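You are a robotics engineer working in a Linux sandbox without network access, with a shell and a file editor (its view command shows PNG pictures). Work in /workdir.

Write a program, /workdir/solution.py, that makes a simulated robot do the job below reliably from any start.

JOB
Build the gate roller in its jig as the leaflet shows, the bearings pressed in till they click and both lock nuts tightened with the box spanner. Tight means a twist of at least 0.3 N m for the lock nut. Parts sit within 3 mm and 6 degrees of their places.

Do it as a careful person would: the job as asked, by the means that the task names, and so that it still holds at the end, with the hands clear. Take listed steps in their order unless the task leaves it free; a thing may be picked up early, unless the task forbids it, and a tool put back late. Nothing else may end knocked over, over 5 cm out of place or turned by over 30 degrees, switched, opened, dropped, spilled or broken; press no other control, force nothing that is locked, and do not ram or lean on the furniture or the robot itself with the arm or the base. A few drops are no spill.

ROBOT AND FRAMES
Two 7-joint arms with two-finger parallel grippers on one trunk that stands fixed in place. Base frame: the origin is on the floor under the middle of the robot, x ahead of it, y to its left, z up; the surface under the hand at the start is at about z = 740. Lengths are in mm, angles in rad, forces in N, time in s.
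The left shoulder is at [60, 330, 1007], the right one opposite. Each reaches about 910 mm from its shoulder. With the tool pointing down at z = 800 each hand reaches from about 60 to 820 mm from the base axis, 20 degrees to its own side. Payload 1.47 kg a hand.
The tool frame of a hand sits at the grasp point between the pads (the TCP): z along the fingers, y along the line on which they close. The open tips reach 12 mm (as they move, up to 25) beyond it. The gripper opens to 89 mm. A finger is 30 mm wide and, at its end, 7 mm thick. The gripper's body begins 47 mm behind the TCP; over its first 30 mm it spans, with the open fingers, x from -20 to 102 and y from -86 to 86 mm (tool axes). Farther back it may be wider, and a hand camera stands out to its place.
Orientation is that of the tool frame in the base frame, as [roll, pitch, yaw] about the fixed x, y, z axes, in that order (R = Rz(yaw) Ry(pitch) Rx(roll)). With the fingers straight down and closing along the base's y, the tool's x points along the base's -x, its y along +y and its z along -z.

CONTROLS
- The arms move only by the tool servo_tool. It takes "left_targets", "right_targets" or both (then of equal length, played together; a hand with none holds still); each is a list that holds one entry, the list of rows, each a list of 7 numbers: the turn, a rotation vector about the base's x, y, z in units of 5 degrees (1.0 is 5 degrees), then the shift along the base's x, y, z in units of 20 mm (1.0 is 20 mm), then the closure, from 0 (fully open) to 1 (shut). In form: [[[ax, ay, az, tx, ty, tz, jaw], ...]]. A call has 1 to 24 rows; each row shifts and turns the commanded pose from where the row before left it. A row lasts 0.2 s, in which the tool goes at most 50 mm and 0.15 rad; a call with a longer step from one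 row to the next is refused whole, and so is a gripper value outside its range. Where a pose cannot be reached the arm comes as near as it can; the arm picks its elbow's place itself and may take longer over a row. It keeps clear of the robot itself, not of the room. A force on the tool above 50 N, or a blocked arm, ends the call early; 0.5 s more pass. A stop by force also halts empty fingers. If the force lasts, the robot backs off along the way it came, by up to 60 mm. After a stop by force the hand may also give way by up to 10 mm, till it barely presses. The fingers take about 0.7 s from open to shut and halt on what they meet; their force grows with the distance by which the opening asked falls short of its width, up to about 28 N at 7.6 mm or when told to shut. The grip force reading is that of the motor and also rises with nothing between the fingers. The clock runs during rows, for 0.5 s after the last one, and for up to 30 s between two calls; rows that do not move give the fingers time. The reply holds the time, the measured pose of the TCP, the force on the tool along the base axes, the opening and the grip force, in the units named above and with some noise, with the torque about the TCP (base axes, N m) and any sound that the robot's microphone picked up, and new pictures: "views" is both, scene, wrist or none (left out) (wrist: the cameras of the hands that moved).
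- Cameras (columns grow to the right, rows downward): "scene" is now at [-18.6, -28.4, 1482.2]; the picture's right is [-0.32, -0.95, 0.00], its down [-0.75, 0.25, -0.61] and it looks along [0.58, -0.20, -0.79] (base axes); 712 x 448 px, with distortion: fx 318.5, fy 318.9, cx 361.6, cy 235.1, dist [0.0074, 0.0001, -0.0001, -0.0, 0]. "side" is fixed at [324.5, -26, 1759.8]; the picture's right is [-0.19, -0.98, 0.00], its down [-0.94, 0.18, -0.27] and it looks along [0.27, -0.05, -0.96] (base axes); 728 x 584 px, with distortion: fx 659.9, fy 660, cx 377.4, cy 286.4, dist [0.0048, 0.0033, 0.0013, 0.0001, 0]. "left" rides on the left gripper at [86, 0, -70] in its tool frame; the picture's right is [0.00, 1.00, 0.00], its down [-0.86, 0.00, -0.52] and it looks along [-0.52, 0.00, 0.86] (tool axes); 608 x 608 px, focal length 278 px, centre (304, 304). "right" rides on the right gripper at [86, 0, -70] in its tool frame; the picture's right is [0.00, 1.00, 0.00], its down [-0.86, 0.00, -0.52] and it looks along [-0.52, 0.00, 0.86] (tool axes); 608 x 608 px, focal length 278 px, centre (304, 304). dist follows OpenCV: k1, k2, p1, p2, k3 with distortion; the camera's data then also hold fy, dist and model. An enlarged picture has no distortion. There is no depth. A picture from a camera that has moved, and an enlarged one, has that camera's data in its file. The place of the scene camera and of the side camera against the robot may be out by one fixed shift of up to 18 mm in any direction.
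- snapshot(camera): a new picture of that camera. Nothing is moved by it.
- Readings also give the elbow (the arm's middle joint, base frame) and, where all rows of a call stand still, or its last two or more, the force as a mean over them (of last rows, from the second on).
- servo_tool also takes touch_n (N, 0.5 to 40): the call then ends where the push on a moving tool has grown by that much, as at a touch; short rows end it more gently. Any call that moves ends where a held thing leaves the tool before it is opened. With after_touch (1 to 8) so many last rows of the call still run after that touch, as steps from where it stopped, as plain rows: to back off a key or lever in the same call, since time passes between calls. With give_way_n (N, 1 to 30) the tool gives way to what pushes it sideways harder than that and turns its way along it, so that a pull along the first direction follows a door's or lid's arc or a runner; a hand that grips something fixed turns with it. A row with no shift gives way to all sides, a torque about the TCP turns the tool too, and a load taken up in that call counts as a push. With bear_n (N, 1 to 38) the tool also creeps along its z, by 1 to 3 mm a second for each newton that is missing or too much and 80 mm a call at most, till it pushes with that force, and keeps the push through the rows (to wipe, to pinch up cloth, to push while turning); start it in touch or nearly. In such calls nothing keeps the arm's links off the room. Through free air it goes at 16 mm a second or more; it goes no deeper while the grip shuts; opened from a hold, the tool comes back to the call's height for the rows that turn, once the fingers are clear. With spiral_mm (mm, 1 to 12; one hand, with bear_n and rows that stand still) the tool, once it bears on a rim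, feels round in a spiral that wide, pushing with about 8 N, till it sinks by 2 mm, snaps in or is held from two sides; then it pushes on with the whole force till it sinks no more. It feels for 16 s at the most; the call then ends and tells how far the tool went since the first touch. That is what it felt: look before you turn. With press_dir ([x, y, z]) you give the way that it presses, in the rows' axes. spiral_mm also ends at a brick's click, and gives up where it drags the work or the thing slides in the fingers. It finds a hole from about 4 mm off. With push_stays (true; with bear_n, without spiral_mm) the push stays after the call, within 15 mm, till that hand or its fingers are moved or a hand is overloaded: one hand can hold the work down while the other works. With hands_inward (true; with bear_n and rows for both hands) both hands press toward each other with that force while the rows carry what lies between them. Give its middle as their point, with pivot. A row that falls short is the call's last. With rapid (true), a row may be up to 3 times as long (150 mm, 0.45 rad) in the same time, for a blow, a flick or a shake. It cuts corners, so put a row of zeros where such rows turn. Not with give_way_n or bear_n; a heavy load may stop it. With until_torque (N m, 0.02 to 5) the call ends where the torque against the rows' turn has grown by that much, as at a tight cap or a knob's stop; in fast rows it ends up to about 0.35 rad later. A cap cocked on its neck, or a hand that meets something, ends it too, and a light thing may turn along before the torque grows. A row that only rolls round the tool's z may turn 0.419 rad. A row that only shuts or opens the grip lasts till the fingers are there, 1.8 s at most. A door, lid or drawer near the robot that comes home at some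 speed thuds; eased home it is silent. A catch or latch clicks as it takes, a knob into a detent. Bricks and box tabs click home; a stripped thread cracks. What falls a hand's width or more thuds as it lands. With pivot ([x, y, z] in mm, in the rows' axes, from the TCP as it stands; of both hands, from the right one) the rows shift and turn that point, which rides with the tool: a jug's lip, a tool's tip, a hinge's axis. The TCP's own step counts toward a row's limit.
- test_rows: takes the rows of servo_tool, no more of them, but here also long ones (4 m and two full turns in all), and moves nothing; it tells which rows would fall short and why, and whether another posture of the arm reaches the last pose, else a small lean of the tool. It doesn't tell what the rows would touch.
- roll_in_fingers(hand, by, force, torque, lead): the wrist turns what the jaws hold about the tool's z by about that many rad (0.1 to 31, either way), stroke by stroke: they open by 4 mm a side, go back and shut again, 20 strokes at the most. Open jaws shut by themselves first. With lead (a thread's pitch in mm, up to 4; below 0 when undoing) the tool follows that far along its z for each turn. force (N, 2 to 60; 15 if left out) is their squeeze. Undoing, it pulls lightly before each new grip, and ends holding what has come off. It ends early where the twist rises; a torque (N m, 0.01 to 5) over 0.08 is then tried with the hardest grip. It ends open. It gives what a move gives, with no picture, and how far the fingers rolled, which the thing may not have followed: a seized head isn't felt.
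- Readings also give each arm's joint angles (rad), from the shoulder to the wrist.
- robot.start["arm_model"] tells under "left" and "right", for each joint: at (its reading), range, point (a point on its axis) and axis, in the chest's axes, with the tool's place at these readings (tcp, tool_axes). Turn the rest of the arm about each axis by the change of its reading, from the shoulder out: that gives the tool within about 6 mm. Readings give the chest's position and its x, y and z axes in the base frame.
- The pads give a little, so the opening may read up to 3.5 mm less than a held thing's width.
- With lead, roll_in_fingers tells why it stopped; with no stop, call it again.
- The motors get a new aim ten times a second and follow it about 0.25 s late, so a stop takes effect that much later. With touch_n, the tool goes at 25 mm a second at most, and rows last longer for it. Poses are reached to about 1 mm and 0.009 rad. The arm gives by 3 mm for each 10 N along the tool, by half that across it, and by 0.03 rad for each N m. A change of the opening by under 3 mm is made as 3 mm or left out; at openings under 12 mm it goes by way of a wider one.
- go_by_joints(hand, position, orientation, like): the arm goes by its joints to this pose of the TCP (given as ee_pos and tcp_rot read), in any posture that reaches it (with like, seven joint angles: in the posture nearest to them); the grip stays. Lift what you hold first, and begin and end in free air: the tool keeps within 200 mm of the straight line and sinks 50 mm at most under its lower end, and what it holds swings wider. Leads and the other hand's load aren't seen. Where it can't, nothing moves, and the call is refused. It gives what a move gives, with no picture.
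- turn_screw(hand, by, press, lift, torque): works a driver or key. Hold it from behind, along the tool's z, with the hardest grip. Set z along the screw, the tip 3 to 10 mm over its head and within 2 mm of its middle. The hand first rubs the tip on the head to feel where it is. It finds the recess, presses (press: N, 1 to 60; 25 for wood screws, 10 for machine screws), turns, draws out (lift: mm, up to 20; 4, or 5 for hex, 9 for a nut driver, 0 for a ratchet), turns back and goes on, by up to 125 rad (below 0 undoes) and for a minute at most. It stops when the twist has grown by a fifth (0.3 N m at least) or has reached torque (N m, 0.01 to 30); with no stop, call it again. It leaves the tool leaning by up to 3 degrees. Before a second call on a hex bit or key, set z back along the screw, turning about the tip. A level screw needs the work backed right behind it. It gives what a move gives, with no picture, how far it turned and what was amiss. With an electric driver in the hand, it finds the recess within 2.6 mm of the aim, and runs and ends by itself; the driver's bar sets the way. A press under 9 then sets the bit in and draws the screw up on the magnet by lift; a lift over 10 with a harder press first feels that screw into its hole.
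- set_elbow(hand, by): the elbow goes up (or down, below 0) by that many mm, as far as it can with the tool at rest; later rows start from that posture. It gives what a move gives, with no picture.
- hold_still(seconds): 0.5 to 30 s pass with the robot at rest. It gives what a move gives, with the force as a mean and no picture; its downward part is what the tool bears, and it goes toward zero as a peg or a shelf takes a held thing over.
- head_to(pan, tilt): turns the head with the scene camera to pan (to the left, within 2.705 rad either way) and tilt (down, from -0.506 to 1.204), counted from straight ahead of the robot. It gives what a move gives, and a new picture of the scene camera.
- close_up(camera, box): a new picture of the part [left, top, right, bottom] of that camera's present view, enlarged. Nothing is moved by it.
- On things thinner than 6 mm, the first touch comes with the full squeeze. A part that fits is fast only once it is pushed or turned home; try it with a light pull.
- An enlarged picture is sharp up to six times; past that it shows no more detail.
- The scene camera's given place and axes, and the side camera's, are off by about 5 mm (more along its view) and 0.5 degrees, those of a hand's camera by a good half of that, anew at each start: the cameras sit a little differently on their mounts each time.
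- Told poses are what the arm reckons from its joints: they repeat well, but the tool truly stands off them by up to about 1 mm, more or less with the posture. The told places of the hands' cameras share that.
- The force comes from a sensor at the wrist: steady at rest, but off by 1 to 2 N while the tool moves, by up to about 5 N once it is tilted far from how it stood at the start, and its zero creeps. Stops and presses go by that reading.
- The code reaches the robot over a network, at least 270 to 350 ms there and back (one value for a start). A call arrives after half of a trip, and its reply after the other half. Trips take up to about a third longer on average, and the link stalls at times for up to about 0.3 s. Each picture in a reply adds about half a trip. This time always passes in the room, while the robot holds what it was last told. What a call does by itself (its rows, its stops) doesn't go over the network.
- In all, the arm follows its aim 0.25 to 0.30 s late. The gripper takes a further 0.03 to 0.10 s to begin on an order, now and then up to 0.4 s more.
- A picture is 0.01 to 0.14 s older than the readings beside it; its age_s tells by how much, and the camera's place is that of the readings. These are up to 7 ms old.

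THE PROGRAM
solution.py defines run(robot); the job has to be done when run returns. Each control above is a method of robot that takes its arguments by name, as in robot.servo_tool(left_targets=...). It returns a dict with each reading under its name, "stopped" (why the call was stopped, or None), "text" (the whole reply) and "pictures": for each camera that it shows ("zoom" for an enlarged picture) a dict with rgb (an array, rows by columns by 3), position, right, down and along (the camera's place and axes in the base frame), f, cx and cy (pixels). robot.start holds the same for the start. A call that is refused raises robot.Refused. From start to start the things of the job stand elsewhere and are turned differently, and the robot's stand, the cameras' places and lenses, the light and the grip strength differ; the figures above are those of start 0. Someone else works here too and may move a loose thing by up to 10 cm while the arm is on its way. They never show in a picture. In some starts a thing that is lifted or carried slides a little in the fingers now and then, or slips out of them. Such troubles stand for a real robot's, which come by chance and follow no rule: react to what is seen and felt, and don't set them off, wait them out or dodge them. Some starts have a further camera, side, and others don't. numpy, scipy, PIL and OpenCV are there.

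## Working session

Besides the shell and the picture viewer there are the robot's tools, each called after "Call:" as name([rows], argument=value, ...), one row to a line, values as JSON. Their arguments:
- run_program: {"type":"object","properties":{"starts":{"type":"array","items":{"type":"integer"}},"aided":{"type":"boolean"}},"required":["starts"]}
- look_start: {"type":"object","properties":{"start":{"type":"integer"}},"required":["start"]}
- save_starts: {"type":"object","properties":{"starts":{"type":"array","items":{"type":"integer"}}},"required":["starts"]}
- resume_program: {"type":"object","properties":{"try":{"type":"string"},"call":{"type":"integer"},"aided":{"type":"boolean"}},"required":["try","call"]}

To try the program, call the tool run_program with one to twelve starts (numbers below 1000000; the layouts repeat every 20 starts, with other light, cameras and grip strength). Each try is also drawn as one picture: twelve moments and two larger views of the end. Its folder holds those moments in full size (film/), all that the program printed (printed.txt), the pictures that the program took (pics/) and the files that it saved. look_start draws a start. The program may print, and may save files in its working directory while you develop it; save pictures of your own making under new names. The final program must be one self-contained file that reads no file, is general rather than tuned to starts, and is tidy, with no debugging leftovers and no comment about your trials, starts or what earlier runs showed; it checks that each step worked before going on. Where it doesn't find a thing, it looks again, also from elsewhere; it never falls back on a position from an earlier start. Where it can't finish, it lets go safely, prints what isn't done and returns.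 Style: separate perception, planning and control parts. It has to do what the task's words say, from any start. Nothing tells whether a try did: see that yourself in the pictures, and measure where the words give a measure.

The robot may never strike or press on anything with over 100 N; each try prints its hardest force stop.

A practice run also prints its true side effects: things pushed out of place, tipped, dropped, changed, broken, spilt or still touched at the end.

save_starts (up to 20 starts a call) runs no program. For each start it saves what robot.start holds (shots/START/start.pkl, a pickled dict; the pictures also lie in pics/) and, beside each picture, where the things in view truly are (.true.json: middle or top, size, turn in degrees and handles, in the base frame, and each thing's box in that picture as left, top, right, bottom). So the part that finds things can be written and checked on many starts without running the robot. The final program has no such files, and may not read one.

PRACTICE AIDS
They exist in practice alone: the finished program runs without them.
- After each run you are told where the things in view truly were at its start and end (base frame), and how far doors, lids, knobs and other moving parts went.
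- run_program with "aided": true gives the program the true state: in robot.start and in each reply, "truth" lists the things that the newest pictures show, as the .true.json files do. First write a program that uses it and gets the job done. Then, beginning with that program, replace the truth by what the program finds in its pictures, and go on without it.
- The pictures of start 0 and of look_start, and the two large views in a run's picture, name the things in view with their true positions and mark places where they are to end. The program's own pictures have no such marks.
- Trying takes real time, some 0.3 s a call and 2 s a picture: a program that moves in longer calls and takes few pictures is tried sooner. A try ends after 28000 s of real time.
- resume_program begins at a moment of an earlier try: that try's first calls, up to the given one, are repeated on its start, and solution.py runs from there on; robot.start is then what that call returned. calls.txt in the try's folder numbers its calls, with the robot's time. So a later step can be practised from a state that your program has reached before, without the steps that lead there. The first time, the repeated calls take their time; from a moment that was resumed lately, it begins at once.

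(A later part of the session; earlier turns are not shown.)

```bash
cd /workdir && cat src/h_job.py
```

```text
# =============================================================================
# The job
# =============================================================================

MOST_MOVES = 16
PLATE_IN_JIG = Pose(UP * (JIG_FLOOR + 5))
PRESS_LEAN, PRESS_OPENING, MOST_PRESS = 0.35, 13.0, 43.0
LEFT_FOR_SPANNER = 2.2
STROKE = 2.6
TIGHTENING_TORQUE, ENOUGH_TORQUE = 0.5, 0.42


class Job:
    def __init__(self, robot):
        self.cell = Cell(robot)
        self.scene, self.lookout, self.handler = self.cell.scene, Lookout(self.cell), Handler(self.cell)
        self.setbacks = (Trouble, robot.Refused)
        self.to_do = [*(f"build in the {kind.name}" for kind in [PLATE, *(seat.kind for seat in seats_on(None))]),
                      "tighten the first lock nut", "tighten the second lock nut", "put the spanner back", "check the work"]

    def persist(self, step, *arguments):
        """Repeats a step until it gives a result, freeing the hands after each setback."""
        for _ in range(MOST_MOVES):
            try:
                result = step(*arguments)
                if result:
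                    return result
            except self.setbacks as setback:
                print(f"Setback: {setback}")
                say('SETBACK', setback)
                self.free_hands()
        raise GivenUp("several attempts did not help")

    def tick_off(self, step, *arguments):
        result = self.persist(step, *arguments)
        say('DONE', self.to_do[0])
        self.to_do.pop(0)
        save_state(self.cell, str(len(self.to_do)))
        return result

    def free_hands(self):
        for _ in range(3):
            try:
                return self.handler.recover()
            except self.setbacks as setback:
                print(f"Setback: {setback}")
                say('SETBACK', setback)

    def sides_for(self, thing):
        return sorted(SIGNS, key=lambda side: side != nearest_side(thing.pose.p))

    # ----- parts

    def make_handy(self, thing):
        """Sets a thing that no one grip brings to its seat down where, and how, it is easier to take."""
        grip = grip_for_bench(self.scene, thing, self.sides_for(thing))
        say('handy', grip)
        if grip is None:
            self.handler.shove(thing)
        else:
            self.handler.set_aside(self.handler.pick(thing, grip))

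    def bring(self, thing, seat):
        grip = grip_for_seat(self.scene, thing, seat, self.sides_for(thing), square=thing.kind is NUT)
        say(grip)
        if grip is None:
            self.make_handy(thing)
        elif thing.kind is NUT:
            self.start_nut(self.handler.pick(thing, grip), seat, grip.goal)
        else:
            self.handler.put(self.handler.pick(thing, grip), seat, grip.goal)

    def ease_down(self, thing, seat):
        """A part that hangs above its seat is led on down, since pulling at it could lift the whole work."""
        thing.pose = Pose.level(thing.pose.p, thing.pose.yaw)
        below = Seat(thing.kind, None, thing.pose.raised(-seat.height_of(thing)), seat.short, 2 * np.pi, short=seat.short)
        grip = grip_for_seat(self.scene, thing, below, self.sides_for(thing))
        say('ease', grip)
        if grip is None:
            raise Trouble(f"there is no way to take the {thing.kind.name}")
        self.handler.push_down(thing, grip)

    def build_in(self, seat):
        """One move toward a filled seat; gives the part once it is seen to sit there."""
        thing = self.lookout.locate(seat.kind)
        height = seat.height_of(thing)
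        say('height', height)
        if height is None or height < -4.0:
            self.bring(thing, seat)
        elif seat.kind is NUT and height > LEFT_FOR_SPANNER + 1.5:
            self.run_nut_down(thing, height)
        elif seat.kind is not NUT and height > seat.short + 2.5:
            self.ease_down(thing, seat)
        elif seat.kind is BEARING and not any(self.press_bearing(seat, thing) for _ in range(2)):
            self.turn_bearing_over(seat, thing)
        else:
            self.cell.sounds.clear()
            self.scene.loose.remove(thing)
            self.scene.built.append(Thing(thing.kind, Pose.level([*thing.pose.p[:2], seat.pose.p[2]], thing.pose.yaw)))
            return self.scene.built[-1]
        return None

    # ----- bearings

    def press_bearing(self, seat, bearing):
        """Presses with the corners of the leaning finger tips, so that none bears on the wheel; tells whether it clicked."""
        arm = self.cell.use(nearest_side(bearing.pose.p))
        axes = tool_axes(bearing_from_shoulder(arm.side, bearing.pose.p), PRESS_LEAN)
        home = Pose([*bearing.pose.p[:2], seat.pose.p[2]] - axes @ [-FINGER_HALF_WIDTH, 0, tip_reach(PRESS_OPENING)], axes)
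        arm.open_to(PRESS_OPENING)
        self.cell.travel(arm, home.raised(34))
        arm.settle(home.raised(34))
        unloaded, pushed = arm.force, np.zeros(3)
        self.walk_in(arm, home)
        while not self.cell.has_heard_click() and (arm.force - unloaded)[2] < MOST_PRESS and pushed[2] > -50:
            step = np.array([*0.25 * (arm.force - unloaded)[:2], -3.0 if (arm.force - unloaded)[2] < 25 else -1.5])
            pushed = np.zeros(3) if arm.nudge(step) else pushed + step
            if not pushed.any():
                break
        say('pressed', self.cell.has_heard_click(), arm.force, pushed, arm.pose.p - home.p)
        arm.nudge(-pushed, rows=4)
        arm.move(home.raised(38), pace=10.0)
        return self.cell.has_heard_click()

    @staticmethod
    def walk_in(arm, home):
        """Gets the finger tips down on a bearing that lies square in its wheel. A cocked one is tapped in by its edges."""
        ahead = turn(UP * home.yaw) @ [8.0, 0, 0]
        for touch in (6, 10, 16, 16):
            arm.feel((home.raised(11), 3.0), (home.raised(-4), 1.0), touch=4)
            say('press touch', arm.pose.p - home.p, arm.opening)
            if arm.pose.p[2] - home.p[2] > 12:
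                raise Trouble("the fingers do not get down to the bearing")
            if arm.pose.p[2] - home.p[2] < 3.2:
                return
            for spot in (home.shifted(ahead), home.shifted(-ahead)):
                arm.move(arm.pose.raised(3), spot.raised(12), pace=5.0)
                arm.feel((spot.raised(-10), 1.0), touch=touch)
                say('tap', arm.pose.p - spot.p, arm.force)
            arm.move(arm.pose.raised(3), home.raised(13), pace=5.0)
        raise Trouble("the bearing sticks on its way into the wheel")

    def lay_out(self, kind, face):
        """One move toward a ring that lies on the bench with the face on top that now looks the given way; gives the ring."""
        ring = self.lookout.locate(kind)
        if ring.pose.R[:, 2] @ face < 0:
            ring.pose *= kind.turned_over
        self.make_handy(ring)
        return self.scene.loose[0]

    def turn_bearing_over(self, seat, bearing):
        """A bearing clicks only one way up, and both its faces look alike. One that sank in silently is got out and turned over.

        Its wheel is lowered over a pile of two spacers, which lifts the bearing out, and then goes back on the axle.
        """
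        wheel_seat = next(each for each in seats_on(seat.anchor) if each.kind is WHEEL and each.pose.is_near(seat.pose, 5, np.pi))
        wheel = next(each for each in self.scene.built if each.kind is WHEEL and each.pose.is_near(seat.pose, 20, np.pi))
        self.scene.loose.remove(bearing)
        spot = Pose(bare_spots(self.scene, nearest_side(wheel.pose.p), WHEEL.radius)[0])
        lower = self.persist(self.build_in, Seat(SPACER, None, spot.raised(SPACER.height), 0.0, 0.0))
        upper = self.persist(self.build_in, Seat(SPACER, lower, Pose(UP * SPACER.height), 0.0, 0.0, SPACER.edges))
        self.scene.loosen(wheel)
        wheel = self.persist(self.build_in, Seat(WHEEL, upper, Pose(), WHEEL.height, 0.0, SPACER.edges))
        self.scene.loose.insert(0, Thing(BEARING, wheel.pose.raised(BEARING.height)))
        on_its_rim = self.persist(self.lay_out, BEARING, -UP)
        self.persist(self.lay_out, BEARING, on_its_rim.pose.R[:, 2])
        self.scene.loosen(wheel)
        self.persist(self.build_in, wheel_seat)
        self.scene.loosen(upper)
        self.persist(self.lay_out, SPACER, UP)
        self.scene.loosen(lower)

    # ----- nuts

    def start_nut(self, arm, seat, goal):
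        """Sets a nut on its axle and gives it a first turn."""
        if self.handler.slide_in(arm, seat, goal) > 2.0:
            raise Trouble("the nut does not sit on its axle")
        arm.call("roll_in_fingers", hand=arm.side, by=2 * np.pi, force=15, lead=THREAD_PITCH)
        self.handler.let_go(arm, HOVER)

    def run_nut_down(self, nut, height):
        """Turns a nut on with the fingers, stopping well before it bears on the cover."""
        arm = self.cell.use(nearest_side(nut.pose.p))
        hold = Pose([0, 0, tip_reach(17) - 8.0], tool_axes(0))
        taking = min((pose * hold for pose in same_poses(Pose.level(nut.pose.p, nut.pose.yaw), NUT.period)),
                     key=lambda pose: awkwardness(arm.side, pose))
        arm.open_to(26)
        self.cell.travel(arm, taking.raised(18))
        arm.settle(taking.raised(18))
        if arm.feel((taking, 2.0), (taking, 2.0), touch=5):
            raise Trouble("the fingers do not get round the nut")
        angle = 2 * np.pi * (height - LEFT_FOR_SPANNER) / THREAD_PITCH
        arm.call("roll_in_fingers", hand=arm.side, by=min(angle, 25.0), force=15, lead=THREAD_PITCH)
        arm.move(arm.pose.raised(HOVER), pace=10.0)

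    def socket_seat(self, seat, nut):
        """The spanner's place on a nut: its handle across two flats, its socket just clear of the cover."""
        height = seat.pose.p[2] - NUT.height + SPANNER.height + 1.5
        return Seat(SPANNER, None, Pose.level([*nut.pose.p[:2], height], nut.pose.yaw + np.pi / 6), 12.0, NUT.period)

    def spanner_for(self, seat):
        """One move toward an arm that holds the spanner and reaches a seat with it; gives that arm once there is one."""
        def turns_freely(side):
            return stretch(side, Pose(seat.pose.p, tool_axes(0)).raised(36)) <= MOST_STRETCH

        arm = self.cell.holder()
        if arm is not None:
            return arm if turns_freely(arm.side) else self.handler.set_aside(arm)
        spanner = self.lookout.locate(SPANNER)
        grip = grip_for_seat(self.scene, spanner, seat, [side for side in self.sides_for(spanner) if turns_freely(side)], square=True)
        return self.handler.pick(spanner, grip) if grip else self.make_handy(spanner)

    def tighten(self, seat, nut):
        """One move toward a tight nut, mostly a stroke of the spanner; tells whether the nut is tight."""
        arm = self.spanner_for(self.socket_seat(seat, nut))
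        if arm is None:
            return False

        def wound_back(socket):
            return min(same_poses(socket.pose, socket.period),
                       key=lambda goal: abs(wrist_turn(arm.side, goal * arm.load.pose.inverse()) - STROKE + 0.4))

        over = (wound_back(self.socket_seat(seat, nut)) * arm.load.pose.inverse()).raised(HOVER)
        self.cell.travel(arm, sight_pose(self.scene, arm.side, over, arm.opening, arm.load, nut.pose(NUT.edges.points[::8])))
        seen = measure(NUT, [arm.close_up(nut.pose.p, 22)], nut.pose.p)
        say('nut', seen)
        if seen is None or seat.height_of(seen) is None:
            raise Trouble("the nut does not show on its axle")
        nut.pose = Pose.level([*seen.pose.p[:2], nut.pose.p[2]], seen.pose.yaw)
        socket = self.socket_seat(seat, nut)
        if self.handler.slide_in(arm, socket, wound_back(socket), beyond=0.0) > 2.5:
            raise Trouble("the spanner does not go over the nut")
        twist = self.stroke(arm)
        if arm.feel((arm.pose.raised(HOVER), 4.0), touch=12):
            raise Trouble("the spanner does not come off the nut")
        return twist >= ENOUGH_TORQUE

    def stroke(self, arm):
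        """Turns the spanner on a nut as far as the wrist goes or till the nut is tight; gives the twist at the end."""
        start, unloaded, foot = arm.pose, arm.torque[2], Pose(arm.held.pose([0, 0, -SPANNER.height]))
        poses = [turned(foot, -angle) * foot.inverse() * start for angle in np.arange(0.07, arm.wrist + STROKE, 0.07)]
        if not arm.send(arm.steps((pose, 10.0) for pose in poses), until_torque=0.15):
            arm.rest()
        twist = arm.torque[2] - unloaded
        for step in range(30):
            if twist >= TIGHTENING_TORQUE or arm.wrist < -MOST_WRIST_TURN or (step > 2 and twist < 0.12):
                break
            arm.nudge(spin=-0.04)
            twist = arm.torque[2] - unloaded
            say('twist', twist, arm.pose, arm.opening, arm.force)
        for _ in range(8):
            arm.nudge(spin=0.03)
            if arm.torque[2] - unloaded < 0.04:
                break
        return twist

    def put_spanner_back(self, seat):
        """One move toward the spanner on its stand; tells whether it is seen there."""
        if self.cell.holder() is None:
            height = seat.height_of(self.lookout.locate(SPANNER))
            if height is not None and abs(height) < 4.0:
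                return True
        arm = self.spanner_for(seat)
        if arm is not None:
            self.handler.put(arm, seat, min(same_poses(seat.pose, seat.period),
                                            key=lambda goal: awkwardness(arm.side, goal * arm.load.pose.inverse())))
        return False

    # ----- the whole

    def check(self, seats):
        """Tells whether both nuts are seen down on the cover, over the jig's holes; then all under them is in place too."""
        jig = self.scene.fixtures[JIG].pose
        for seat in seats:
            nut = self.lookout.look_from_above(Thing(NUT, seat.pose))
            say('check', nut, nut and jig.inverse()(nut.pose.p) - seat.local.p - PLATE_IN_JIG.p)
            if nut is None or not nut.pose.is_near(jig * PLATE_IN_JIG * seat.local, 4.0, np.pi):
                raise Trouble("a lock nut does not show in its place")
        return True

    def do(self):
        self.cell.unfold()
        jig = self.persist(self.lookout.survey)
        seats = seats_on(self.tick_off(self.build_in, Seat(PLATE, jig, PLATE_IN_JIG, 8.0, 2 * np.pi, JIG.edges)))
        parts = {seat: self.tick_off(self.build_in, seat) for seat in seats}
        nut_seats = [seat for seat in seats if seat.kind is NUT]
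        for seat in nut_seats:
            self.tick_off(self.tighten, seat, parts[seat])
        self.tick_off(self.put_spanner_back, Seat(SPANNER, self.scene.fixtures[SPANNER_STAND], Pose(UP * SPANNER.height),
                                                  PEG_HEIGHT, np.pi, SPANNER_STAND.edges))
        self.tick_off(self.check, nut_seats)

    def withdraw(self):
        self.cell.use(None)
        return True


def run(robot):
    job = Job(robot)
    for stage in (job.do, functools.partial(job.persist, job.withdraw)):
        try:
            stage()
        except (GivenUp, *job.setbacks) as setback:
            print(f"Stopped: {setback}.")
    print(f"Not done: {', '.join(job.to_do)}." if job.to_do else "The gate roller is built and both lock nuts are tight.")
```

```bash
cd /workdir && cat src/a_parts.py src/c_find.py
```

```text
def box_points(low, high, spacing):
    """Points on the faces of a box."""
    axes = [np.linspace(a, b, int(np.ceil((b - a) / spacing)) + 1) for a, b in zip(low, high)]
    points = np.stack(np.meshgrid(*axes), axis=-1).reshape(-1, 3)
    return points[np.any((points == low) | (points == high), axis=1)]


class Solid:
    """An upright box or cylinder in a thing's frame, reaching down from its top."""

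    def __init__(self, centre, half, top, depth, radius=0.0):
        self.centre = np.array([*centre, top - depth / 2], float)
        self.half, self.radius = np.array([*half, depth / 2], float), radius

    @staticmethod
    def post(centre, radius, top, depth):
        return Solid(centre, (0, 0), top, depth, radius)

    def surface(self):
        half = self.half + [self.radius, self.radius, 0]
        points = box_points(-half, half, 7.0)
        if self.radius:
            points[:, :2] /= np.maximum(1, np.linalg.norm(points[:, :2], axis=1, keepdims=True) / self.radius)
        return self.centre + points

    def distance(self, points):
        beyond = np.abs(points - self.centre) - self.half
        flat = (np.linalg.norm(np.maximum(beyond[..., :2], 0), axis=-1)
                + np.minimum(beyond[..., :2].max(axis=-1), 0) - self.radius)
        return (np.hypot(np.maximum(flat, 0), np.maximum(beyond[..., 2], 0))
                + np.minimum(np.maximum(flat, beyond[..., 2]), 0))


def turned_over(height):
    return Pose(-UP * height, turn([0, np.pi, 0]))


class Kind:
    """A kind of thing. Its frame sits in the middle of its top face, z up.

    height: of that face over the thing's foot; period: the turn after which it looks the same;
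    colours: the cues that find it, its top's first; marks, blanks: patches (x, y, half x, half y,
    inner radius, outer radius) where the top's cue is present and absent; edges: those of its top;
    sides, underside: its other edges, the latter as they lie once the thing is turned over.
    """

    def __init__(self, name, height, period, colours, marks, blanks, edges, solids, sides=None, underside=None):
        self.name, self.height, self.period, self.colours = name, height, period, colours.split()
        self.marks, self.blanks, self.edges, self.solids = marks, blanks, edges, solids
        self.radius = max(np.linalg.norm(np.abs(s.centre[:2]) + s.half[:2]) + s.radius for s in solids)
        self.size = max(self.radius, height)
        self.turned_over, self.is_reversible = turned_over(height), underside is None
        if sides is not None:
            self.all_edges = edges.without_slopes() + sides + (underside or edges).without_slopes().posed(self.turned_over)
            self.middle = (self.all_edges.points.min(axis=0) + self.all_edges.points.max(axis=0)) / 2
            self.whole_turn = 2 * np.pi if period == np.pi else period
            self.extent = np.linalg.norm(self.all_edges.points - self.middle, axis=1).max()


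class Thing:
    """A kind of thing at a pose; score tells how sure the cameras are of it."""

    def __init__(self, kind, pose, score=1.0):
        self.kind, self.pose, self.score = kind, pose, score

    @property
    def is_upright(self):
        return self.pose.R[2, 2] > np.cos(0.5)

    def distance(self, points):
        local = self.pose.inverse()(points)
        return np.min([solid.distance(local) for solid in self.kind.solids], axis=0)


def band(inner, outer, x=0.0, y=0.0):
    return x, y, 0, 0, inner, outer


def slab(half_x, half_y, x=0.0, y=0.0, inner=-1.0, outer=0.1):
    return x, y, half_x, half_y, inner, outer


def ring_edges(outer, bore, chamfer):
    """The top of a ring whose rim and bore are both chamfered."""
    return (Edges.circle(outer - chamfer, count=72) + Edges.circle(outer, (0, 0, -chamfer), 36, slope=1.5)
            + Edges.circle(bore + chamfer) + Edges.circle(bore, (0, 0, -chamfer), 24, slope=-1.5))


def ring_sides(outer, height, chamfer, groove=0.0):
    """The outline of a ring, which may have a V-groove of some depth round its middle."""
    lip, spacing = groove - height / 2, min(outer / 11, 1.5)
    half = Edges.lathe([(0, 0), (outer - chamfer, 0), (outer, -chamfer), (outer, lip)], spacing)
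    if groove:
        half += Edges.lathe([(outer, lip), (outer - groove, -height / 2)], 0.7) + Edges.circle(outer, (0, 0, lip), 90, slope=50)
    return half + half.posed(turned_over(height))


def board(name, half, screws, period, solids, edges=()):
    """A wooden board that four screws hold to the bench."""
    places = rectangle(-screws[0], screws[0], -screws[1], screws[1])
    outline = Edges.polygon(rectangle(-half[0], half[0], -half[1], half[1]), -0.4, 10, group="outline")
    return Kind(name, 12.0, period, "steel", [band(-1, 3.5, *place) for place in places],
                [band(5.5, 8, *place) for place in places],
                joined([outline, *(Edges.circle(3.75, (*place, 0.2), 20, group="screws") for place in places), *edges]),
                [Solid((0, 0), half, 0, 12), *solids])


def plate_outline():
    """The plates' outline against what lies behind them."""
    corners = rectangle(-74.9, 74.9, -28.9, 28.9)
    return Edges.polygon(corners, -0.4, 4, UP, "outline") + Edges.polygon(corners, -4.6, 4, -UP, "outline")


def stud_edges(places, height, flat, radius, group):
    return joined([Edges.circle(flat, (*place, height), 32, group=group)
                   + Edges.circle(radius, (*place, height - 1.7), 32, slope=1.5, group=group) for place in places])


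def stud_sides(places, height, radius):
    return joined([Edges.lathe([(radius, height), (radius, 0)], 2.0).posed(Pose((*place, 0))) for place in places])


def socket_arc(radius, z):
    """The parts of a circle on the spanner's socket that show past the ends of its handle."""
    circle = Edges.circle(radius, (0, 0, z), 140, slope=50, group="socket")
    return circle.where(np.abs(circle.points[:, 0]) > 0.65 * radius)


AXLES = np.array([[-45.0, 14.0], [45.0, 14.0]])
PINS = np.array([[0.0, 10.0], [0.0, -16.0]])
AXLE_HEIGHT, PIN_HEIGHT, PEG_HEIGHT = 44.0, 22.0, 12.0
JIG_FLOOR = 14.0
THREAD_PITCH = 1.5
NUT_CORNERS = 9.8 * np.array([[np.cos(a), np.sin(a)] for a in np.arange(6) * np.pi / 3])
PLATE_SIDES = Edges.walls(rectangle(-75, 75, -29, 29), 0, -5, 12.0)

SPACER = Kind("brass spacer", 9.0, 0.0, "brass", [band(6.5, 10)], [band(-1, 3.5), band(14, 17)],
              ring_edges(11, 5.35, 0.8), [Solid.post((0, 0), 11, 0, 9)], ring_sides(11, 9, 0.8))
BEARING = Kind("ball bearing", 9.0, 0.0, "red steel", [band(8.5, 12)], [band(-1, 6), band(14.5, 17)],
               ring_edges(15, 5.25, 0.7) + Edges.circle(12.4, count=72) + Edges.circle(8.0, count=60),
               [Solid.post((0, 0), 15, 0, 9)], ring_sides(15, 9, 0.7))
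WHEEL = Kind("grooved wheel", 18.0, 0.0, "steel", [band(17.5, 26)], [band(-1, 8), band(32, 37)],
             ring_edges(28, 15.2, 1.0), [Solid.post((0, 0), 28, 0, 18)], ring_sides(28, 18, 1.0, 6.0), ring_edges(28, 12, 1.0))
NUT = Kind("lock nut", 9.7, np.pi / 3, "blue steel", [band(5.3, 7.4)], [band(-1, 2.5), band(10.5, 13)],
           Edges.circle(7.2, group="collar") + Edges.circle(5.3, group="collar")
           + Edges.circle(7.7, (0, 0, -1.7), slope=3.4, group="collar")
           + Edges.polygon(NUT_CORNERS, -1.7, 1.0, group="flats"), [Solid.post((0, 0), 9.8, 0, 9.7)],
          Edges.walls(NUT_CORNERS, -1.7, -9.7, 1.0), Edges.polygon(NUT_CORNERS, 0, 0.6) + Edges.circle(5.0))
BLOCK = Kind("stem block", 27.2, np.pi, "steel", [slab(10, 6), slab(2, 23, 8.5), slab(2, 23, -8.5)],
             [slab(12, 25, inner=4, outer=9)],
             joined([Edges.polygon(rectangle(-11.7, 11.7, -24.7, 24.7), -0.2, 2, group="outline"),
                     *(Edges.circle(5.3, (0, y, 0), group="holes")
                       + Edges.circle(4.25, (0, y, -1), slope=-1.5, group="holes") for y in (-13, 13))]),
             [Solid((0, 0), (12, 25), 0, 27.2), Solid((0, -40), (6, 15.5), -7.6, 12)],
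             Edges.walls(rectangle(-12, 12, -25, 25), 0, -27.2, 3.0)
             + Edges.lathe([(0, 55.5), (5.7, 55.5), (5.7, 25)], 2.0).posed(Pose((0, 0, -13.6), turn([np.pi / 2, 0, 0]))))
COVER = Kind("cover plate", 5.0, np.pi, "green", [slab(70, 25)], [slab(75, 29, inner=5, outer=14)],
             joined([plate_outline(), *(Edges.circle(5.5, (*place, 0), group="holes") for place in AXLES)]),
             [Solid((0, 0), (75, 29), 0, 5)], PLATE_SIDES)
PLATE = Kind("axle plate", 11.0, np.pi, "green", COVER.marks, COVER.blanks,
             plate_outline() + stud_edges(AXLES, AXLE_HEIGHT, 4, 5, "axles") + stud_edges(PINS, PIN_HEIGHT, 2.5, 4, "pins"),
             [Solid((0, 0), (75, 29), 0, 11), *(Solid.post(place, 5, AXLE_HEIGHT, 44) for place in AXLES),
              *(Solid.post(place, 4, PIN_HEIGHT, 22) for place in PINS)],
             joined([stud_sides(AXLES, AXLE_HEIGHT, 5), stud_sides(PINS, PIN_HEIGHT, 4)]), stud_edges(AXLES, 0, 8, 9, "heads"))
SPANNER = Kind("box spanner", 103.0, np.pi, "red", [slab(39, 7)], [slab(42, 9, inner=5, outer=11)],
               Edges.lathe([(0, 42), (7, 42), (9, 40), (9, -40), (7, -42), (0, -42)], 2.0, "handle").posed(Pose(R=turn([0, np.pi / 2, 0])))
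               + socket_arc(12, -103) + socket_arc(12, -77),
               [Solid((0, 0), (42, 9), 9, 18), Solid.post((0, 0), 6, 0, 103), Solid.post((0, 0), 13, -70, 33)],
               Edges.lathe([(5.5, -9), (5.5, -71), (12, -77), (12, -103), (0, -103)], 2.0), Edges.circle(12, count=24))
SPANNER_STAND = board("spanner stand", (25, 27), (17, 20), np.pi, [Solid.post((0, 0), 7.3, PEG_HEIGHT, PEG_HEIGHT)])
JIG = board("jig", (111.5, 49.5), (104, 42), np.pi, [Solid((0, 0), (90, 39), JIG_FLOOR + 4, 18)],
            [Edges.circle(10.3, (*place, JIG_FLOOR), group="holes") for place in AXLES])
RACK = board("plate rack", (84.5, 81.5), (77, 74), np.pi, [Solid((x, 0), (5, 72), 12, 12) for x in (-26.5, 26.5)],
             [Edges.polygon(rectangle(x - 5, x + 5, -68, 68), 12, 5) for x in (-26.5, 26.5)])
NUT_STAND = board("nut stand", (55, 22), (47, 14), np.pi,
                  [Solid.post((x, 0), radius, top, top) for x in (-25, 25) for radius, top in ((7, 8), (3.5, 11))])
LEAFLET = Kind("leaflet", 1.0, 2 * np.pi, "paper", [slab(210, 12, y=13)],
               [slab(210, 5, y=-7), slab(14, 12, 234, 8), slab(14, 12, -234, 8)], None,
               [Solid((0, 100 + 0.3 * z), (213, 100 - 0.3 * z), z + 10, z + 10) for z in range(0, 270, 15)])


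def wood_colour(views):
    return np.median(np.concatenate([view.rgb[:330:6, ::6].reshape(-1, 3) for view in views]), axis=0).astype(np.float32)


def cue_map(views, colour, grid, leaflet):
    """A material's cue on a grid, as a mean over the views in which those from straight above count most."""
    total, weight = np.zeros(grid.size[::-1], np.float32), np.full(grid.size[::-1], 1e-3, np.float32)
    for view in views:
        rows, columns = view.rgb.shape[:2]
        rays = view.rays(np.dstack(np.meshgrid(np.linspace(0, columns, 16), np.linspace(0, rows, 16))))
        steepness = np.maximum(0, -(rays @ view.camera.R[2]) / np.linalg.norm(rays, axis=2))
        worth = cv2.resize(steepness.astype(np.float32) ** 8, (columns, rows)) * view.free_of(leaflet)
        both = grid.redraw(view, np.dstack([view.cues[colour] * worth, worth]))
        total += both[..., 0]
        weight += both[..., 1]
    return total / weight


def pattern(kind, yaw, step):
    """A filter that gives 1 where a cue fills a kind's marks and none of its blanks."""
    size = int(max(np.hypot(abs(x) + a, abs(y) + b) + outer for x, y, a, b, _, outer in kind.blanks) / step) + 1
    columns, rows = np.meshgrid(*[np.arange(-size, size + 1, dtype=np.float32) * step] * 2)
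    xs, ys = columns * np.cos(yaw) + rows * np.sin(yaw), rows * np.cos(yaw) - columns * np.sin(yaw)

    def spread(patches):
        inside = np.zeros(xs.shape, np.float32)
        for x, y, half_x, half_y, inner, outer in patches:
            away = np.hypot(np.maximum(abs(xs - x) - half_x, 0), np.maximum(abs(ys - y) - half_y, 0))
            inside += (away >= inner) & (away <= outer)
        return inside / inside.sum()

    return spread(kind.marks) - spread(kind.blanks)


def match(kind, views, centre, half, leaflet=None, least=0.3, most=8, step=None):
    """Places round a centre, at its height, where a kind's colour pattern shows; the best first."""
    step = step or float(np.clip(kind.radius / 25, 0.8, 1.8 if kind.colours[0] == "steel" else 3.0))
    grid = Grid(Pose(centre), np.asarray(half) + min(kind.radius, 120) + 10, step)
    cue = cue_map(views, kind.colours[0], grid, leaflet)
    if cue.max() < least:
        return []
    best, best_yaw = np.full(cue.shape, -1, np.float32), np.zeros(cue.shape, np.float32)
    for yaw in np.arange(0, kind.period, max(2.5 / kind.radius, 0.03)) if kind.period >= np.pi else [0.0]:
        score = cv2.filter2D(cue, -1, pattern(kind, yaw, step), borderType=cv2.BORDER_CONSTANT)
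        best_yaw[score > best] = yaw
        best = np.maximum(best, score)
    found = []
    while len(found) < most:
        _, score, _, cell = cv2.minMaxLoc(best)
        if score < least:
            break
        place = grid.point(cell)
        if np.all(np.abs(place - centre)[:2] <= half):
            found.append(Thing(kind, Pose.level(place, best_yaw[cell[::-1]]), score))
        cv2.circle(best, cell, int(min(1.5 * kind.radius, 40) / step), -1, -1)
    return found


def turned(pose, angle):
    """A pose turned about its own z."""
    return pose * Pose.level((0, 0, 0), angle)


def best_fit(fits, *groups):
    return max(fits, key=lambda fit: fit.score(*groups))


def fit_ring(kind, views, guess):
    flat = fit_edges(views, kind.edges, guess, (1.2, 1.2, 1.2, 0, 0, 0))
    free = best_fit(fit_edges(views, kind.edges, start, (1.2, 1.2, 4, 0.15, 0.15, 0)) for start in (guess, flat.pose))
    fit = flat if flat.score() > free.score() - 0.06 else free
    return Thing(kind, fit.pose, fit.score())


def fit_nut(kind, views, guess, doubt=(0.8, 0.8, 2.0, 0.3, 0.3, 0.0)):
    collar = fit_edges(views, kind.edges.only("collar"), guess, doubt, starts=150)
    fit = best_fit(fit_edges(views, kind.edges, turned(collar.pose, yaw), [*np.multiply(doubt[:5], 0.3), 0.1], starts=20)
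                   for yaw in np.linspace(0, kind.period, 6, endpoint=False))
    return Thing(kind, fit.pose, fit.score())


def fit_block(kind, views, guess):
    fit = best_fit(fit_edges(views, kind.edges, turned(guess, yaw) * Pose((0, y, 0)), (1.5, 1.5, 2, 0.01, 0.01, 0.05), starts=30)
                   for y in (0, -4, 4) for yaw in (0, -0.1, 0.1))

    def stem_roughness(side):
        points = fit.pose([[x, side * y, -9] for x in (-3, 0, 3) for y in np.arange(36, 52, 0.25)])
        rows = [cv2.remap(view.tones, view.project(points).astype(np.float32).reshape(3, -1, 2), None, cv2.INTER_LINEAR)
                for view in views if view.shows(points).all()]
        return np.mean(np.abs(np.diff(rows, axis=2))) if rows else 0.0

    return Thing(kind, turned(fit.pose, np.pi * (stem_roughness(1) > stem_roughness(-1))), fit.score("holes"))


def fit_plate(kind, views, guess):
    """Either plate: its green outline first, then the studs or holes, which tell it from the other and its way round."""
    outline = kind.edges.only("outline")
    rough = fit_edges(views, outline, guess, (4, 4, 8, 0.15, 0.12, 0.06), "green")
    rough = fit_edges(views, outline, rough.pose, (1, 1, 3, 0.1, 0.04, 0.02), "green")
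    groups = ("holes",) if kind is COVER else ("axles", "pins")
    fit = best_fit((fit_edges(views, kind.edges, turned(rough.pose, yaw), (0.3, 0.3, 0.6, 0.025, 0.008, 0.004))
                    for yaw in (0, np.pi)), *groups)
    return Thing(kind, fit.pose, 0.7 * fit.score(*groups) + 0.4 * fit.score("outline"))


def fit_spanner(kind, views, guess):
    rough = fit_edges(views, kind.edges.only("handle"), guess, (2, 2, 3, 0, 0.01, 0.04), "red")
    fit = fit_edges(views, kind.edges.only("handle"), rough.pose, (1, 1, 2, 0, 0.01, 0.02))
    return Thing(kind, fit.pose, fit.score())


def fit_board(kind, views, guess):
    views = sorted(views, key=lambda view: flat_distance(view.camera.p, guess.p))[:4]
    fit = best_fit(fit_edges(views, kind.edges, turned(guess, yaw), (1.5, 1.5, 0.4, 0, 0, 0.015), starts=30) for yaw in (0, np.pi))
    return Thing(kind, fit.pose, fit.score())


FITTERS = {SPACER: fit_ring, BEARING: fit_ring, WHEEL: fit_ring, NUT: fit_nut, BLOCK: fit_block, PLATE: fit_plate,
           COVER: fit_plate, SPANNER: fit_spanner}
LEAST_SCORE, GOOD_SCORE = 0.36, 0.62


def measure(kind, views, near, leaflet=None):
    """The exact pose of a thing that close-ups show near a point, or None."""
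    guesses = []
    for z in near[2] + np.array([0, -6, 6, 12, 20, 28]):
        guesses += match(kind, views, [near[0], near[1], z], 20, leaflet, least=0.25, most=1)
    best = None
    for guess in sorted(guesses, key=lambda thing: -thing.score)[:3]:
        thing = FITTERS[kind](kind, views, guess.pose)
        if best is None or thing.score > best.score:
            best = thing
    return best if best is not None and best.score >= LEAST_SCORE else None



BENCH_MIDDLE, BENCH_HALF = (640.0, 0.0), (330.0, 640.0)
BOARDS = (JIG, RACK, NUT_STAND, SPANNER_STAND)
# Kind, the height at which its top is looked for, and the least score; the most distinct kinds come first.
LOOSE_PARTS = ((SPANNER, 856, 0.7), (PLATE, 760, 0.7), (BEARING, 749, 0.42), (WHEEL, 758, 0.58),
               (BLOCK, 767, 0.6), (NUT, 764, 0.4), (SPACER, 749, 0.4))


def find_fixtures(views):
    """The leaflet and the boards, from views of the whole bench."""
    def anywhere(kind, z, leaflet, least, most):
        return match(kind, views, [*BENCH_MIDDLE, z], BENCH_HALF, leaflet, least, most)

    found = {LEAFLET: thing for thing in anywhere(LEAFLET, BENCH_Z + LEAFLET.height, None, 0.4, 1)}
    for kind in BOARDS:
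        least = 0.7
        for guess in anywhere(kind, BENCH_Z + kind.height, found.get(LEAFLET), 0.3, 4):
            thing = fit_board(kind, views, guess.pose)
            if guess.score + thing.score > least:
                found[kind], least = thing, guess.score + thing.score
    return found


def find_parts(views, known, leaflet, middle=BENCH_MIDDLE, half=BENCH_HALF):
    """Roughly where loose parts lie that are not among the known things. Both plates are listed as axle plates."""
    def is_part_of(guess, thing):
        if thing.kind in BOARDS or (thing.kind in (PLATE, COVER) and guess.kind is not PLATE):
            return False
        return thing.distance([*guess.pose.p[:2], thing.pose.p[2] - 2]) < (22 if guess.kind is PLATE is thing.kind else 3)

    found = []
    for kind, z, least in LOOSE_PARTS:
        if kind is SPANNER and any(thing.kind is SPANNER for thing in known):
            continue
        for guess in match(kind, views, [*middle, z], half, leaflet, least):
            if not any(is_part_of(guess, thing) for thing in known + found):
                found.append(guess)
    return found


def follow(thing, views, *doubts):
    """A thing's pose from new views, close to where it was. A wider doubt counts only if it fits clearly better."""
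    best = None
    for doubt in doubts:
        fit = fit_edges(views, thing.kind.edges, thing.pose, np.multiply(doubt, [1, 1, 1, 1, 1, thing.kind.period > 0]), starts=120)
        if best is None or fit.score() > best.score() + 0.04:
            best = fit
    return Thing(thing.kind, best.pose, best.score())


def realign(thing, view):
    """A thing shifted on its level to where one more view shows it."""
    edges = (thing.kind.edges if thing.is_upright else thing.kind.all_edges).posed(Pose(R=thing.pose.R))
    fit = fit_edges([view], edges, Pose(thing.pose.p), (1.3, 1.3, 0, 0, 0, 0), starts=120)
    return Thing(thing.kind, Pose(fit.pose.p, thing.pose.R), fit.score())
```

```bash
cd /workdir && cat src/b_view.py && cat dev/fits.py && cat dev/rg.py
```

```text
# =============================================================================
# Perception
# =============================================================================


def ramp(values, low, high):
    return np.clip((values - low) / (high - low), 0, 1)


class Optics:
    """What is learnt about a hand camera: how it sits on its mount, and how it shows the bench's wood."""

    def __init__(self, mount=Pose(), wood=(115.0, 100.0, 75.0)):
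        self.mount, self.wood = mount, np.array(wood, np.float32)


class View:
    """A picture of a hand camera, with the poses of camera and tool."""

    def __init__(self, picture, optics, opening):
        left, _, right = np.linalg.svd(np.array([picture["right"], picture["down"], picture["along"]]).T)
        self.told = Pose(picture["position"], left @ right)
        self.tool = self.told * HAND_CAMERA.inverse()
        self.optics, self.opening = optics, opening
        self.rgb = np.ascontiguousarray(picture["rgb"], dtype=np.uint8)
        self.focal = float(picture["f"])
        self.centre = np.array([picture["cx"], picture["cy"]], float) - 0.5

    @property
    def camera(self):
        return self.told * self.optics.mount

    def project(self, points):
        local = self.camera.inverse()(points)
        return local[..., :2] / np.maximum(local[..., 2:], 1.0) * self.focal + self.centre

    def rays(self, pixels):
        """Directions of pixels in the camera's own axes."""
        flat = (np.asarray(pixels, float) - self.centre) / self.focal
        return np.concatenate([flat, np.ones_like(flat[..., :1])], axis=-1)

    def on_level(self, pixels, z):
        return meet_level(self.camera, self.rays(pixels), z)

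    def foot(self, z):
        """The middle of what the view shows well at this level."""
        return (self.on_level(self.centre, z) + [*self.camera.p[:2], z]) / 2

    def shows(self, points, margin=2):
        pixels = self.project(points)
        size = np.array(self.rgb.shape[1::-1])
        return np.all((pixels >= margin) & (pixels < size - margin), axis=-1)

    def scale(self, point):
        """Pixels for each mm at a point."""
        return self.focal / max(1.0, self.camera.inverse()(point)[2])

    def tones(self):
        """Smoothed logarithm of the picture, in which an edge is as strong in dim light as in bright."""
        return np.log(cv2.GaussianBlur(self.rgb.astype(np.float32), (0, 0), 0.8) + 15)

    def cues(self):
        """How well each pixel fits each material, from 0 to 1, judged against the bench's colour."""
        smooth = cv2.GaussianBlur(self.rgb.astype(np.float32), (0, 0), 0.6 if self.focal < 400 else 1.3)
        red, green, blue = np.moveaxis(np.log((smooth + 4) / (self.optics.wood + 4)), 2, 0)
        warm, cold = red - green, blue - green
        cues = {"red": ramp(warm, 0.18, 0.36),
                "green": ramp(-warm, 0.16, 0.26) * ramp(-warm - cold, 0.06, 0.18),
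                "blue": ramp(cold, 0.32, 0.46)}
        cues["steel"] = ramp(cold - warm, 0.12, 0.24) * (1 - cues["green"]) * (1 - ramp(cold, 0.42, 0.55))
        cues["brass"] = np.maximum(ramp(-cold, 0.1, 0.22) * (1 - cues["red"]) * (1 - cues["green"]),
                                   ramp(smooth[..., 0], 235, 250) * ramp(smooth[..., 0] - smooth[..., 2], 8, 30))
        cues["paper"] = ramp(cold - warm, 0.08, 0.14) * ramp(green, 0.1, 0.25) * (1 - cues["green"])
        return cues

    def cue_of(self, kind):
        return np.max([self.cues[colour] for colour in kind.colours], axis=0)

    def free_of_gripper(self):
        mask = np.ones(self.rgb.shape[:2], np.uint8)
        for low, high in gripper_boxes(self.opening):
            corners = self.tool(list(itertools.product(*zip(low - 1, high + 1))))
            cv2.fillConvexPoly(mask, cv2.convexHull(np.clip(self.project(corners), -3e4, 3e4).astype(np.int32)), 0)
        return mask

    def free_of(self, leaflet):
        """Where the picture shows neither the gripper nor the leaflet, whose drawings look like the parts."""
        mask = self.free_of_gripper.copy()
        if leaflet is not None:
            sheet = leaflet.pose([[x, 0.6 * z, z] for x in np.linspace(-218, 218, 9) for z in range(0, 280, 15)])
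            sheet = sheet[self.camera.inverse()(sheet)[:, 2] > 15]
            if len(sheet) > 2:
                cv2.fillConvexPoly(mask, cv2.convexHull(np.clip(self.project(sheet), -3e4, 3e4).astype(np.int32)), 0)
        return mask


def meet_level(camera, rays, z):
    directions = rays @ camera.R.T
    return camera.p + directions * ((z - camera.p[2]) / directions[..., 2:])


class Grid:
    """Square cells on the x-y plane of a frame: columns run along x, rows along y."""

    def __init__(self, frame, half, step):
        self.frame, self.step = frame, step
        self.middle = np.round(np.broadcast_to(half, 2) / step).astype(int)
        self.size = tuple((2 * self.middle + 1).tolist())

    def point(self, cells):
        flat = (np.asarray(cells, float) - self.middle) * self.step
        return self.frame(np.concatenate([flat, np.zeros_like(flat[..., :1])], axis=-1))

    def redraw(self, view, image):
        """An image that goes with a view, as it would look from straight over the grid."""
        shrink = view.focal / np.linalg.norm(view.camera.p - self.frame.p) * self.step
        if shrink > 1.5:
            image = cv2.GaussianBlur(image, (0, 0), 0.35 * shrink)
        origin, column, row = view.camera.inverse()(self.point([[0, 0], [1, 0], [0, 1]]))
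        lens = np.array([[view.focal, 0, view.centre[0]], [0, view.focal, view.centre[1]], [0, 0, 1]])
        return cv2.warpPerspective(image, lens @ np.column_stack([column - origin, row - origin, origin]), self.size,
                                   flags=cv2.INTER_LINEAR | cv2.WARP_INVERSE_MAP)


def calibrate_mount(views):
    """How a hand camera sits on its mount, from overlapping views of the bench's grain.

    Gives the correction and the mismatch that is left, in mm.
    """
    sift = cv2.SIFT_create(nfeatures=4000, contrastThreshold=0.008)
    features = []
    for view in views:
        grid = Grid(Pose(view.foot(BENCH_Z)), 300, 0.8)
        grey = cv2.convertScaleAbs(cv2.cvtColor(view.rgb, cv2.COLOR_RGB2GRAY), alpha=110 / float(view.optics.wood[1]))
        keys, descriptors = sift.detectAndCompute(grid.redraw(view, grey), grid.redraw(view, view.free_of_gripper))
        if len(keys) < 20:
            continue
        points = grid.point(np.array([key.pt for key in keys]) - 0.25)
        features.append((view, points, view.rays(view.project(points)), descriptors))
    pairs = []
    for (a, points_a, rays_a, marks_a), (b, points_b, rays_b, marks_b) in itertools.combinations(features, 2):
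        matches = [(m.queryIdx, m.trainIdx) for m, second in cv2.BFMatcher().knnMatch(marks_a, marks_b, 2)
                   if m.distance < 0.75 * second.distance
                   and flat_distance(points_a[m.queryIdx], points_b[m.trainIdx]) < 35]
        if len(matches) >= 15:
            i, j = np.array(matches).T
            pairs.append((a, rays_a[i], b, rays_b[j]))
    if len(pairs) < len(views):
        return Pose(), np.inf
    spots = {view: next(i for i, other in enumerate(views) if np.linalg.norm(other.tool.p - view.tool.p) < 10) for view in views}

    def mount(x):
        return Pose(x[:3], turn(x[3:6] / 1000))

    def mismatch(x):
        """The arm stands off its told pose by a little at each spot; the rest of x holds these shifts and turns."""
        cameras = {}
        for view, spot in spots.items():
            off = x[6:].reshape(-1, 6)[spot]
            cameras[view] = Pose(view.tool.p + off[:3], turn(off[3:] / 500) @ view.tool.R) * HAND_CAMERA * mount(x)
        gaps = [meet_level(cameras[a], rays_a, BENCH_Z) - meet_level(cameras[b], rays_b, BENCH_Z) for a, rays_a, b, rays_b in pairs]
        return np.concatenate(gaps)[:, :2].ravel()

    def softened(x, spread):
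        gaps = mismatch(x)
        return np.concatenate([gaps / (1 + (gaps / spread) ** 2) ** 0.4, 1.5 * x[6:]])

    x = np.zeros(6 + 6 * len(views))
    for spread in (3.0, 0.5):
        x = least_squares(softened, x, args=(spread,), max_nfev=15).x
    return mount(x), float(np.median(np.abs(mismatch(x))))


class Fit:
    """A part's pose, and how well each of its edges that shows was met (0 to 1)."""

    def __init__(self, pose, support=np.zeros(0), groups=np.zeros(0, str)):
        self.pose, self.support, self.groups = pose, support, groups

    def score(self, *groups):
        support = self.support[np.isin(self.groups, groups)] if groups else self.support
        return float(support.sum() / max(len(support), 12))


def edge_candidates(view, edges, pose, doubt, least_reach, cue, keep=6):
    """Looks across each model edge for edges of the picture.

    Gives, in mm across the edge: how each point moves with the pose's six
    numbers, and the candidates' offsets; then their strengths and the groups.
    """
    shown = edges.shown_to(pose.inverse()(view.camera.p)) & view.shows(pose(edges.points))
    shown[shown] = ~behind_gripper(view.tool, view.camera.p, view.opening, pose(edges.points[shown]))
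    if not shown.any():
        return np.zeros((0, 6)), np.zeros((0, keep)), np.zeros((0, keep)), edges.groups[shown]
    points, scale = pose(edges.points[shown]), view.scale(pose(edges.points[shown].mean(axis=0)))
    pixels = view.project(points)
    along = view.project(points + 0.01 * edges.tangents[shown] @ pose.R.T) - pixels
    across = along[:, ::-1] * [1, -1] / (np.linalg.norm(along, axis=1, keepdims=True) + 1e-12)
    slopes = np.column_stack([np.sum((view.project(points + 0.01 * axis) - pixels) * across, axis=1)
                              for axis in pose.R.T]) / (0.01 * scale)
    motion = np.hstack([slopes, np.cross(edges.points[shown], slopes)])

    span = min(int(max(least_reach, 2.5 * spread_of(motion, doubt)) * scale), 150) + keep
    lines = (pixels[:, None] + np.arange(-span, span + 1)[:, None] * across[:, None]).astype(np.float32)
    image = view.tones if cue is None else cv2.GaussianBlur(view.cues[cue], (0, 0), 1.5)
    profile = np.mean([cv2.remap(image, lines + (across[:, None, ::-1] * [side, -side]).astype(np.float32), None,
                                 cv2.INTER_LINEAR, borderMode=cv2.BORDER_REPLICATE) for side in (-1.5, 0, 1.5)], axis=0)
    change = np.linalg.norm(np.atleast_3d(profile[:, 2:] - profile[:, :-2]), axis=2)
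    before, here, after = change[:, :-2], change[:, 1:-1], change[:, 2:]
    strength = np.where((here >= before) & (here > after), here ** 2 / (here ** 2 + 0.09 ** 2), 0.0)
    offsets = np.arange(2 - span, span - 1) + np.clip((after - before) / np.maximum(2 * (2 * here - before - after), 1e-9), -1, 1)
    best = np.argsort(-strength * np.exp(-0.5 * (offsets / span) ** 2), axis=1)[:, :keep]
    return (motion, np.take_along_axis(offsets, best, 1) / scale, np.take_along_axis(strength, best, 1),
            edges.groups[shown])


def spread_of(motion, doubt):
    """How far the edges may lie from where a doubtful pose puts them."""
    return float(np.percentile(np.linalg.norm(motion * doubt, axis=1), 75))


def fit_edges(views, edges, pose, doubt, cue=None, starts=80):
    """Moves a model from a guessed pose onto the edges that the views show.

    doubt tells how far the guess may be off: along the model's x, y, z, and about them.
    With a cue, only that material's borders count as edges.
    """
    doubt = np.maximum(np.array(doubt, float), 1e-5)
    fine = max(0.15 if len(views) == 1 else 0.22, 0.8 / max(view.scale(pose.p) for view in views)) * (1 if cue is None else 2)
    chance = np.random.default_rng(0)
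    moved, support, groups = np.zeros(6), np.zeros(0), np.zeros(0, str)
    for share in (1.0, 0.4, 0.1):
        found = [edge_candidates(view, edges, pose, doubt * share, 4 * fine, cue) for view in views]
        motion, offsets, strength, groups = (np.concatenate(each) for each in zip(*found))
        if len(motion) < 8:
            return Fit(pose)
        changes = chance.normal(size=(max(1, int(starts * share)), 6)) * doubt * share
        changes[0] = 0
        for blur in np.geomspace(max(fine, 0.4 * spread_of(motion, doubt * share)), fine, 10).tolist() + [fine] * 2:
            pull = strength * np.exp(-0.5 * ((offsets - (changes @ motion.T)[..., None]) / blur) ** 2)
            targets, weights = offsets[np.arange(len(offsets)), pull.argmax(axis=2)], pull.max(axis=2)
            leash = (2 * blur / doubt) ** 2
            weighted = motion.T * weights[:, None]
            changes = np.linalg.solve(weighted @ motion + np.diag(leash),
                                      weighted @ targets[..., None] - (leash * moved)[:, None])[..., 0]
        winner = np.argmax(weights.mean(axis=1) - 0.004 * (((changes + moved) / doubt) ** 2).sum(axis=1))
        pose = pose * Pose(changes[winner, :3], turn(changes[winner, 3:]))
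        moved, support = moved + changes[winner], weights[winner]
    return Fit(pose, support, groups)

import sys; sys.path.insert(0,'/workdir/dev')
from ld import *
KINDS={k.name:k for k in globals().values() if isinstance(k,Kind)}
def fits(run):
    out=[]
    with open(rundir(run)+'/fits.pkl','rb') as f:
        while True:
            try: out.append(pickle.load(f))
            except EOFError: return out
def vis(v,t,im=None,col=(0,255,255)):
    e=t.kind.edges if t.is_upright else t.kind.all_edges; e=e.where(e.shown_to(t.pose.inverse()(v.camera.p))&~behind_gripper(v.tool,v.camera.p,v.opening,t.pose(e.points))); return draw(v,e,t.pose,im,col)
if __name__=='__main__':
    run=sys.argv[1]; ns=[int(a) for a in sys.argv[2].split(',')]; V=views(run,set(ns)); F=fits(run); ims=[]
    for n in ns:
        im=np.clip(V[n].rgb*1.4,0,255).astype(np.uint8)
        for name,a,k,r in F:
            if r is not None and any((isinstance(x,list) and ('V',n) in x) or (isinstance(x,tuple) and x[0]=='V' and x[1]==n) for x in a): im=vis(V[n],Thing(KINDS[r[1]],Pose(r[2],r[3])),im)
        ims.append(im)
    show(ims,min(len(ims),int(sys.argv[3]) if len(sys.argv)>3 else 3),int(sys.argv[4]) if len(sys.argv)>4 else 450)
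from p1 import *
def arg(x,V):
    if isinstance(x,list): return [arg(y,V) for y in x]
    if isinstance(x,tuple) and isinstance(x[0],str):
        return V[x[1]] if x[0]=='V' else KINDS[x[1]] if x[0]=='K' else Pose(x[1],x[2]) if x[0]=='P' else Thing(KINDS[x[1]],Pose(x[2],x[3]),x[4])
    return x
def vs(x): return [n for y in x for n in vs(y)] if isinstance(x,list) else [x[1]] if isinstance(x,tuple) and isinstance(x[0],str) and x[0]=='V' else []
def calls(pat,ok):
    for run in sorted(glob.glob(f'/workdir/runs/{pat}')):
        F=[f for f in fits(run) if ok(f)]; V=views(run,{n for f in F for n in vs(f[1])})
        for name,a,k,r in F: yield run,name,arg(a,V),r and arg(r,V)
if __name__=='__main__':
    import collections; S=collections.defaultdict(list)
    for run,name,a,r in calls(sys.argv[1],lambda f:f[3] and any(k in f[3][1] for k in sys.argv[2:])):
        n=globals()[name](*a); S[name,r.kind.name].append((r.score,n.score if n else 0,np.linalg.norm(n.pose.p-r.pose.p) if n else 99))
    for k,v in S.items(): v=np.array(v); print(k,len(v),'old',np.percentile(v[:,0],[0,50]),'new',np.percentile(v[:,1],[0,10,50]),'moved',np.percentile(v[:,2],[50,100]))
```

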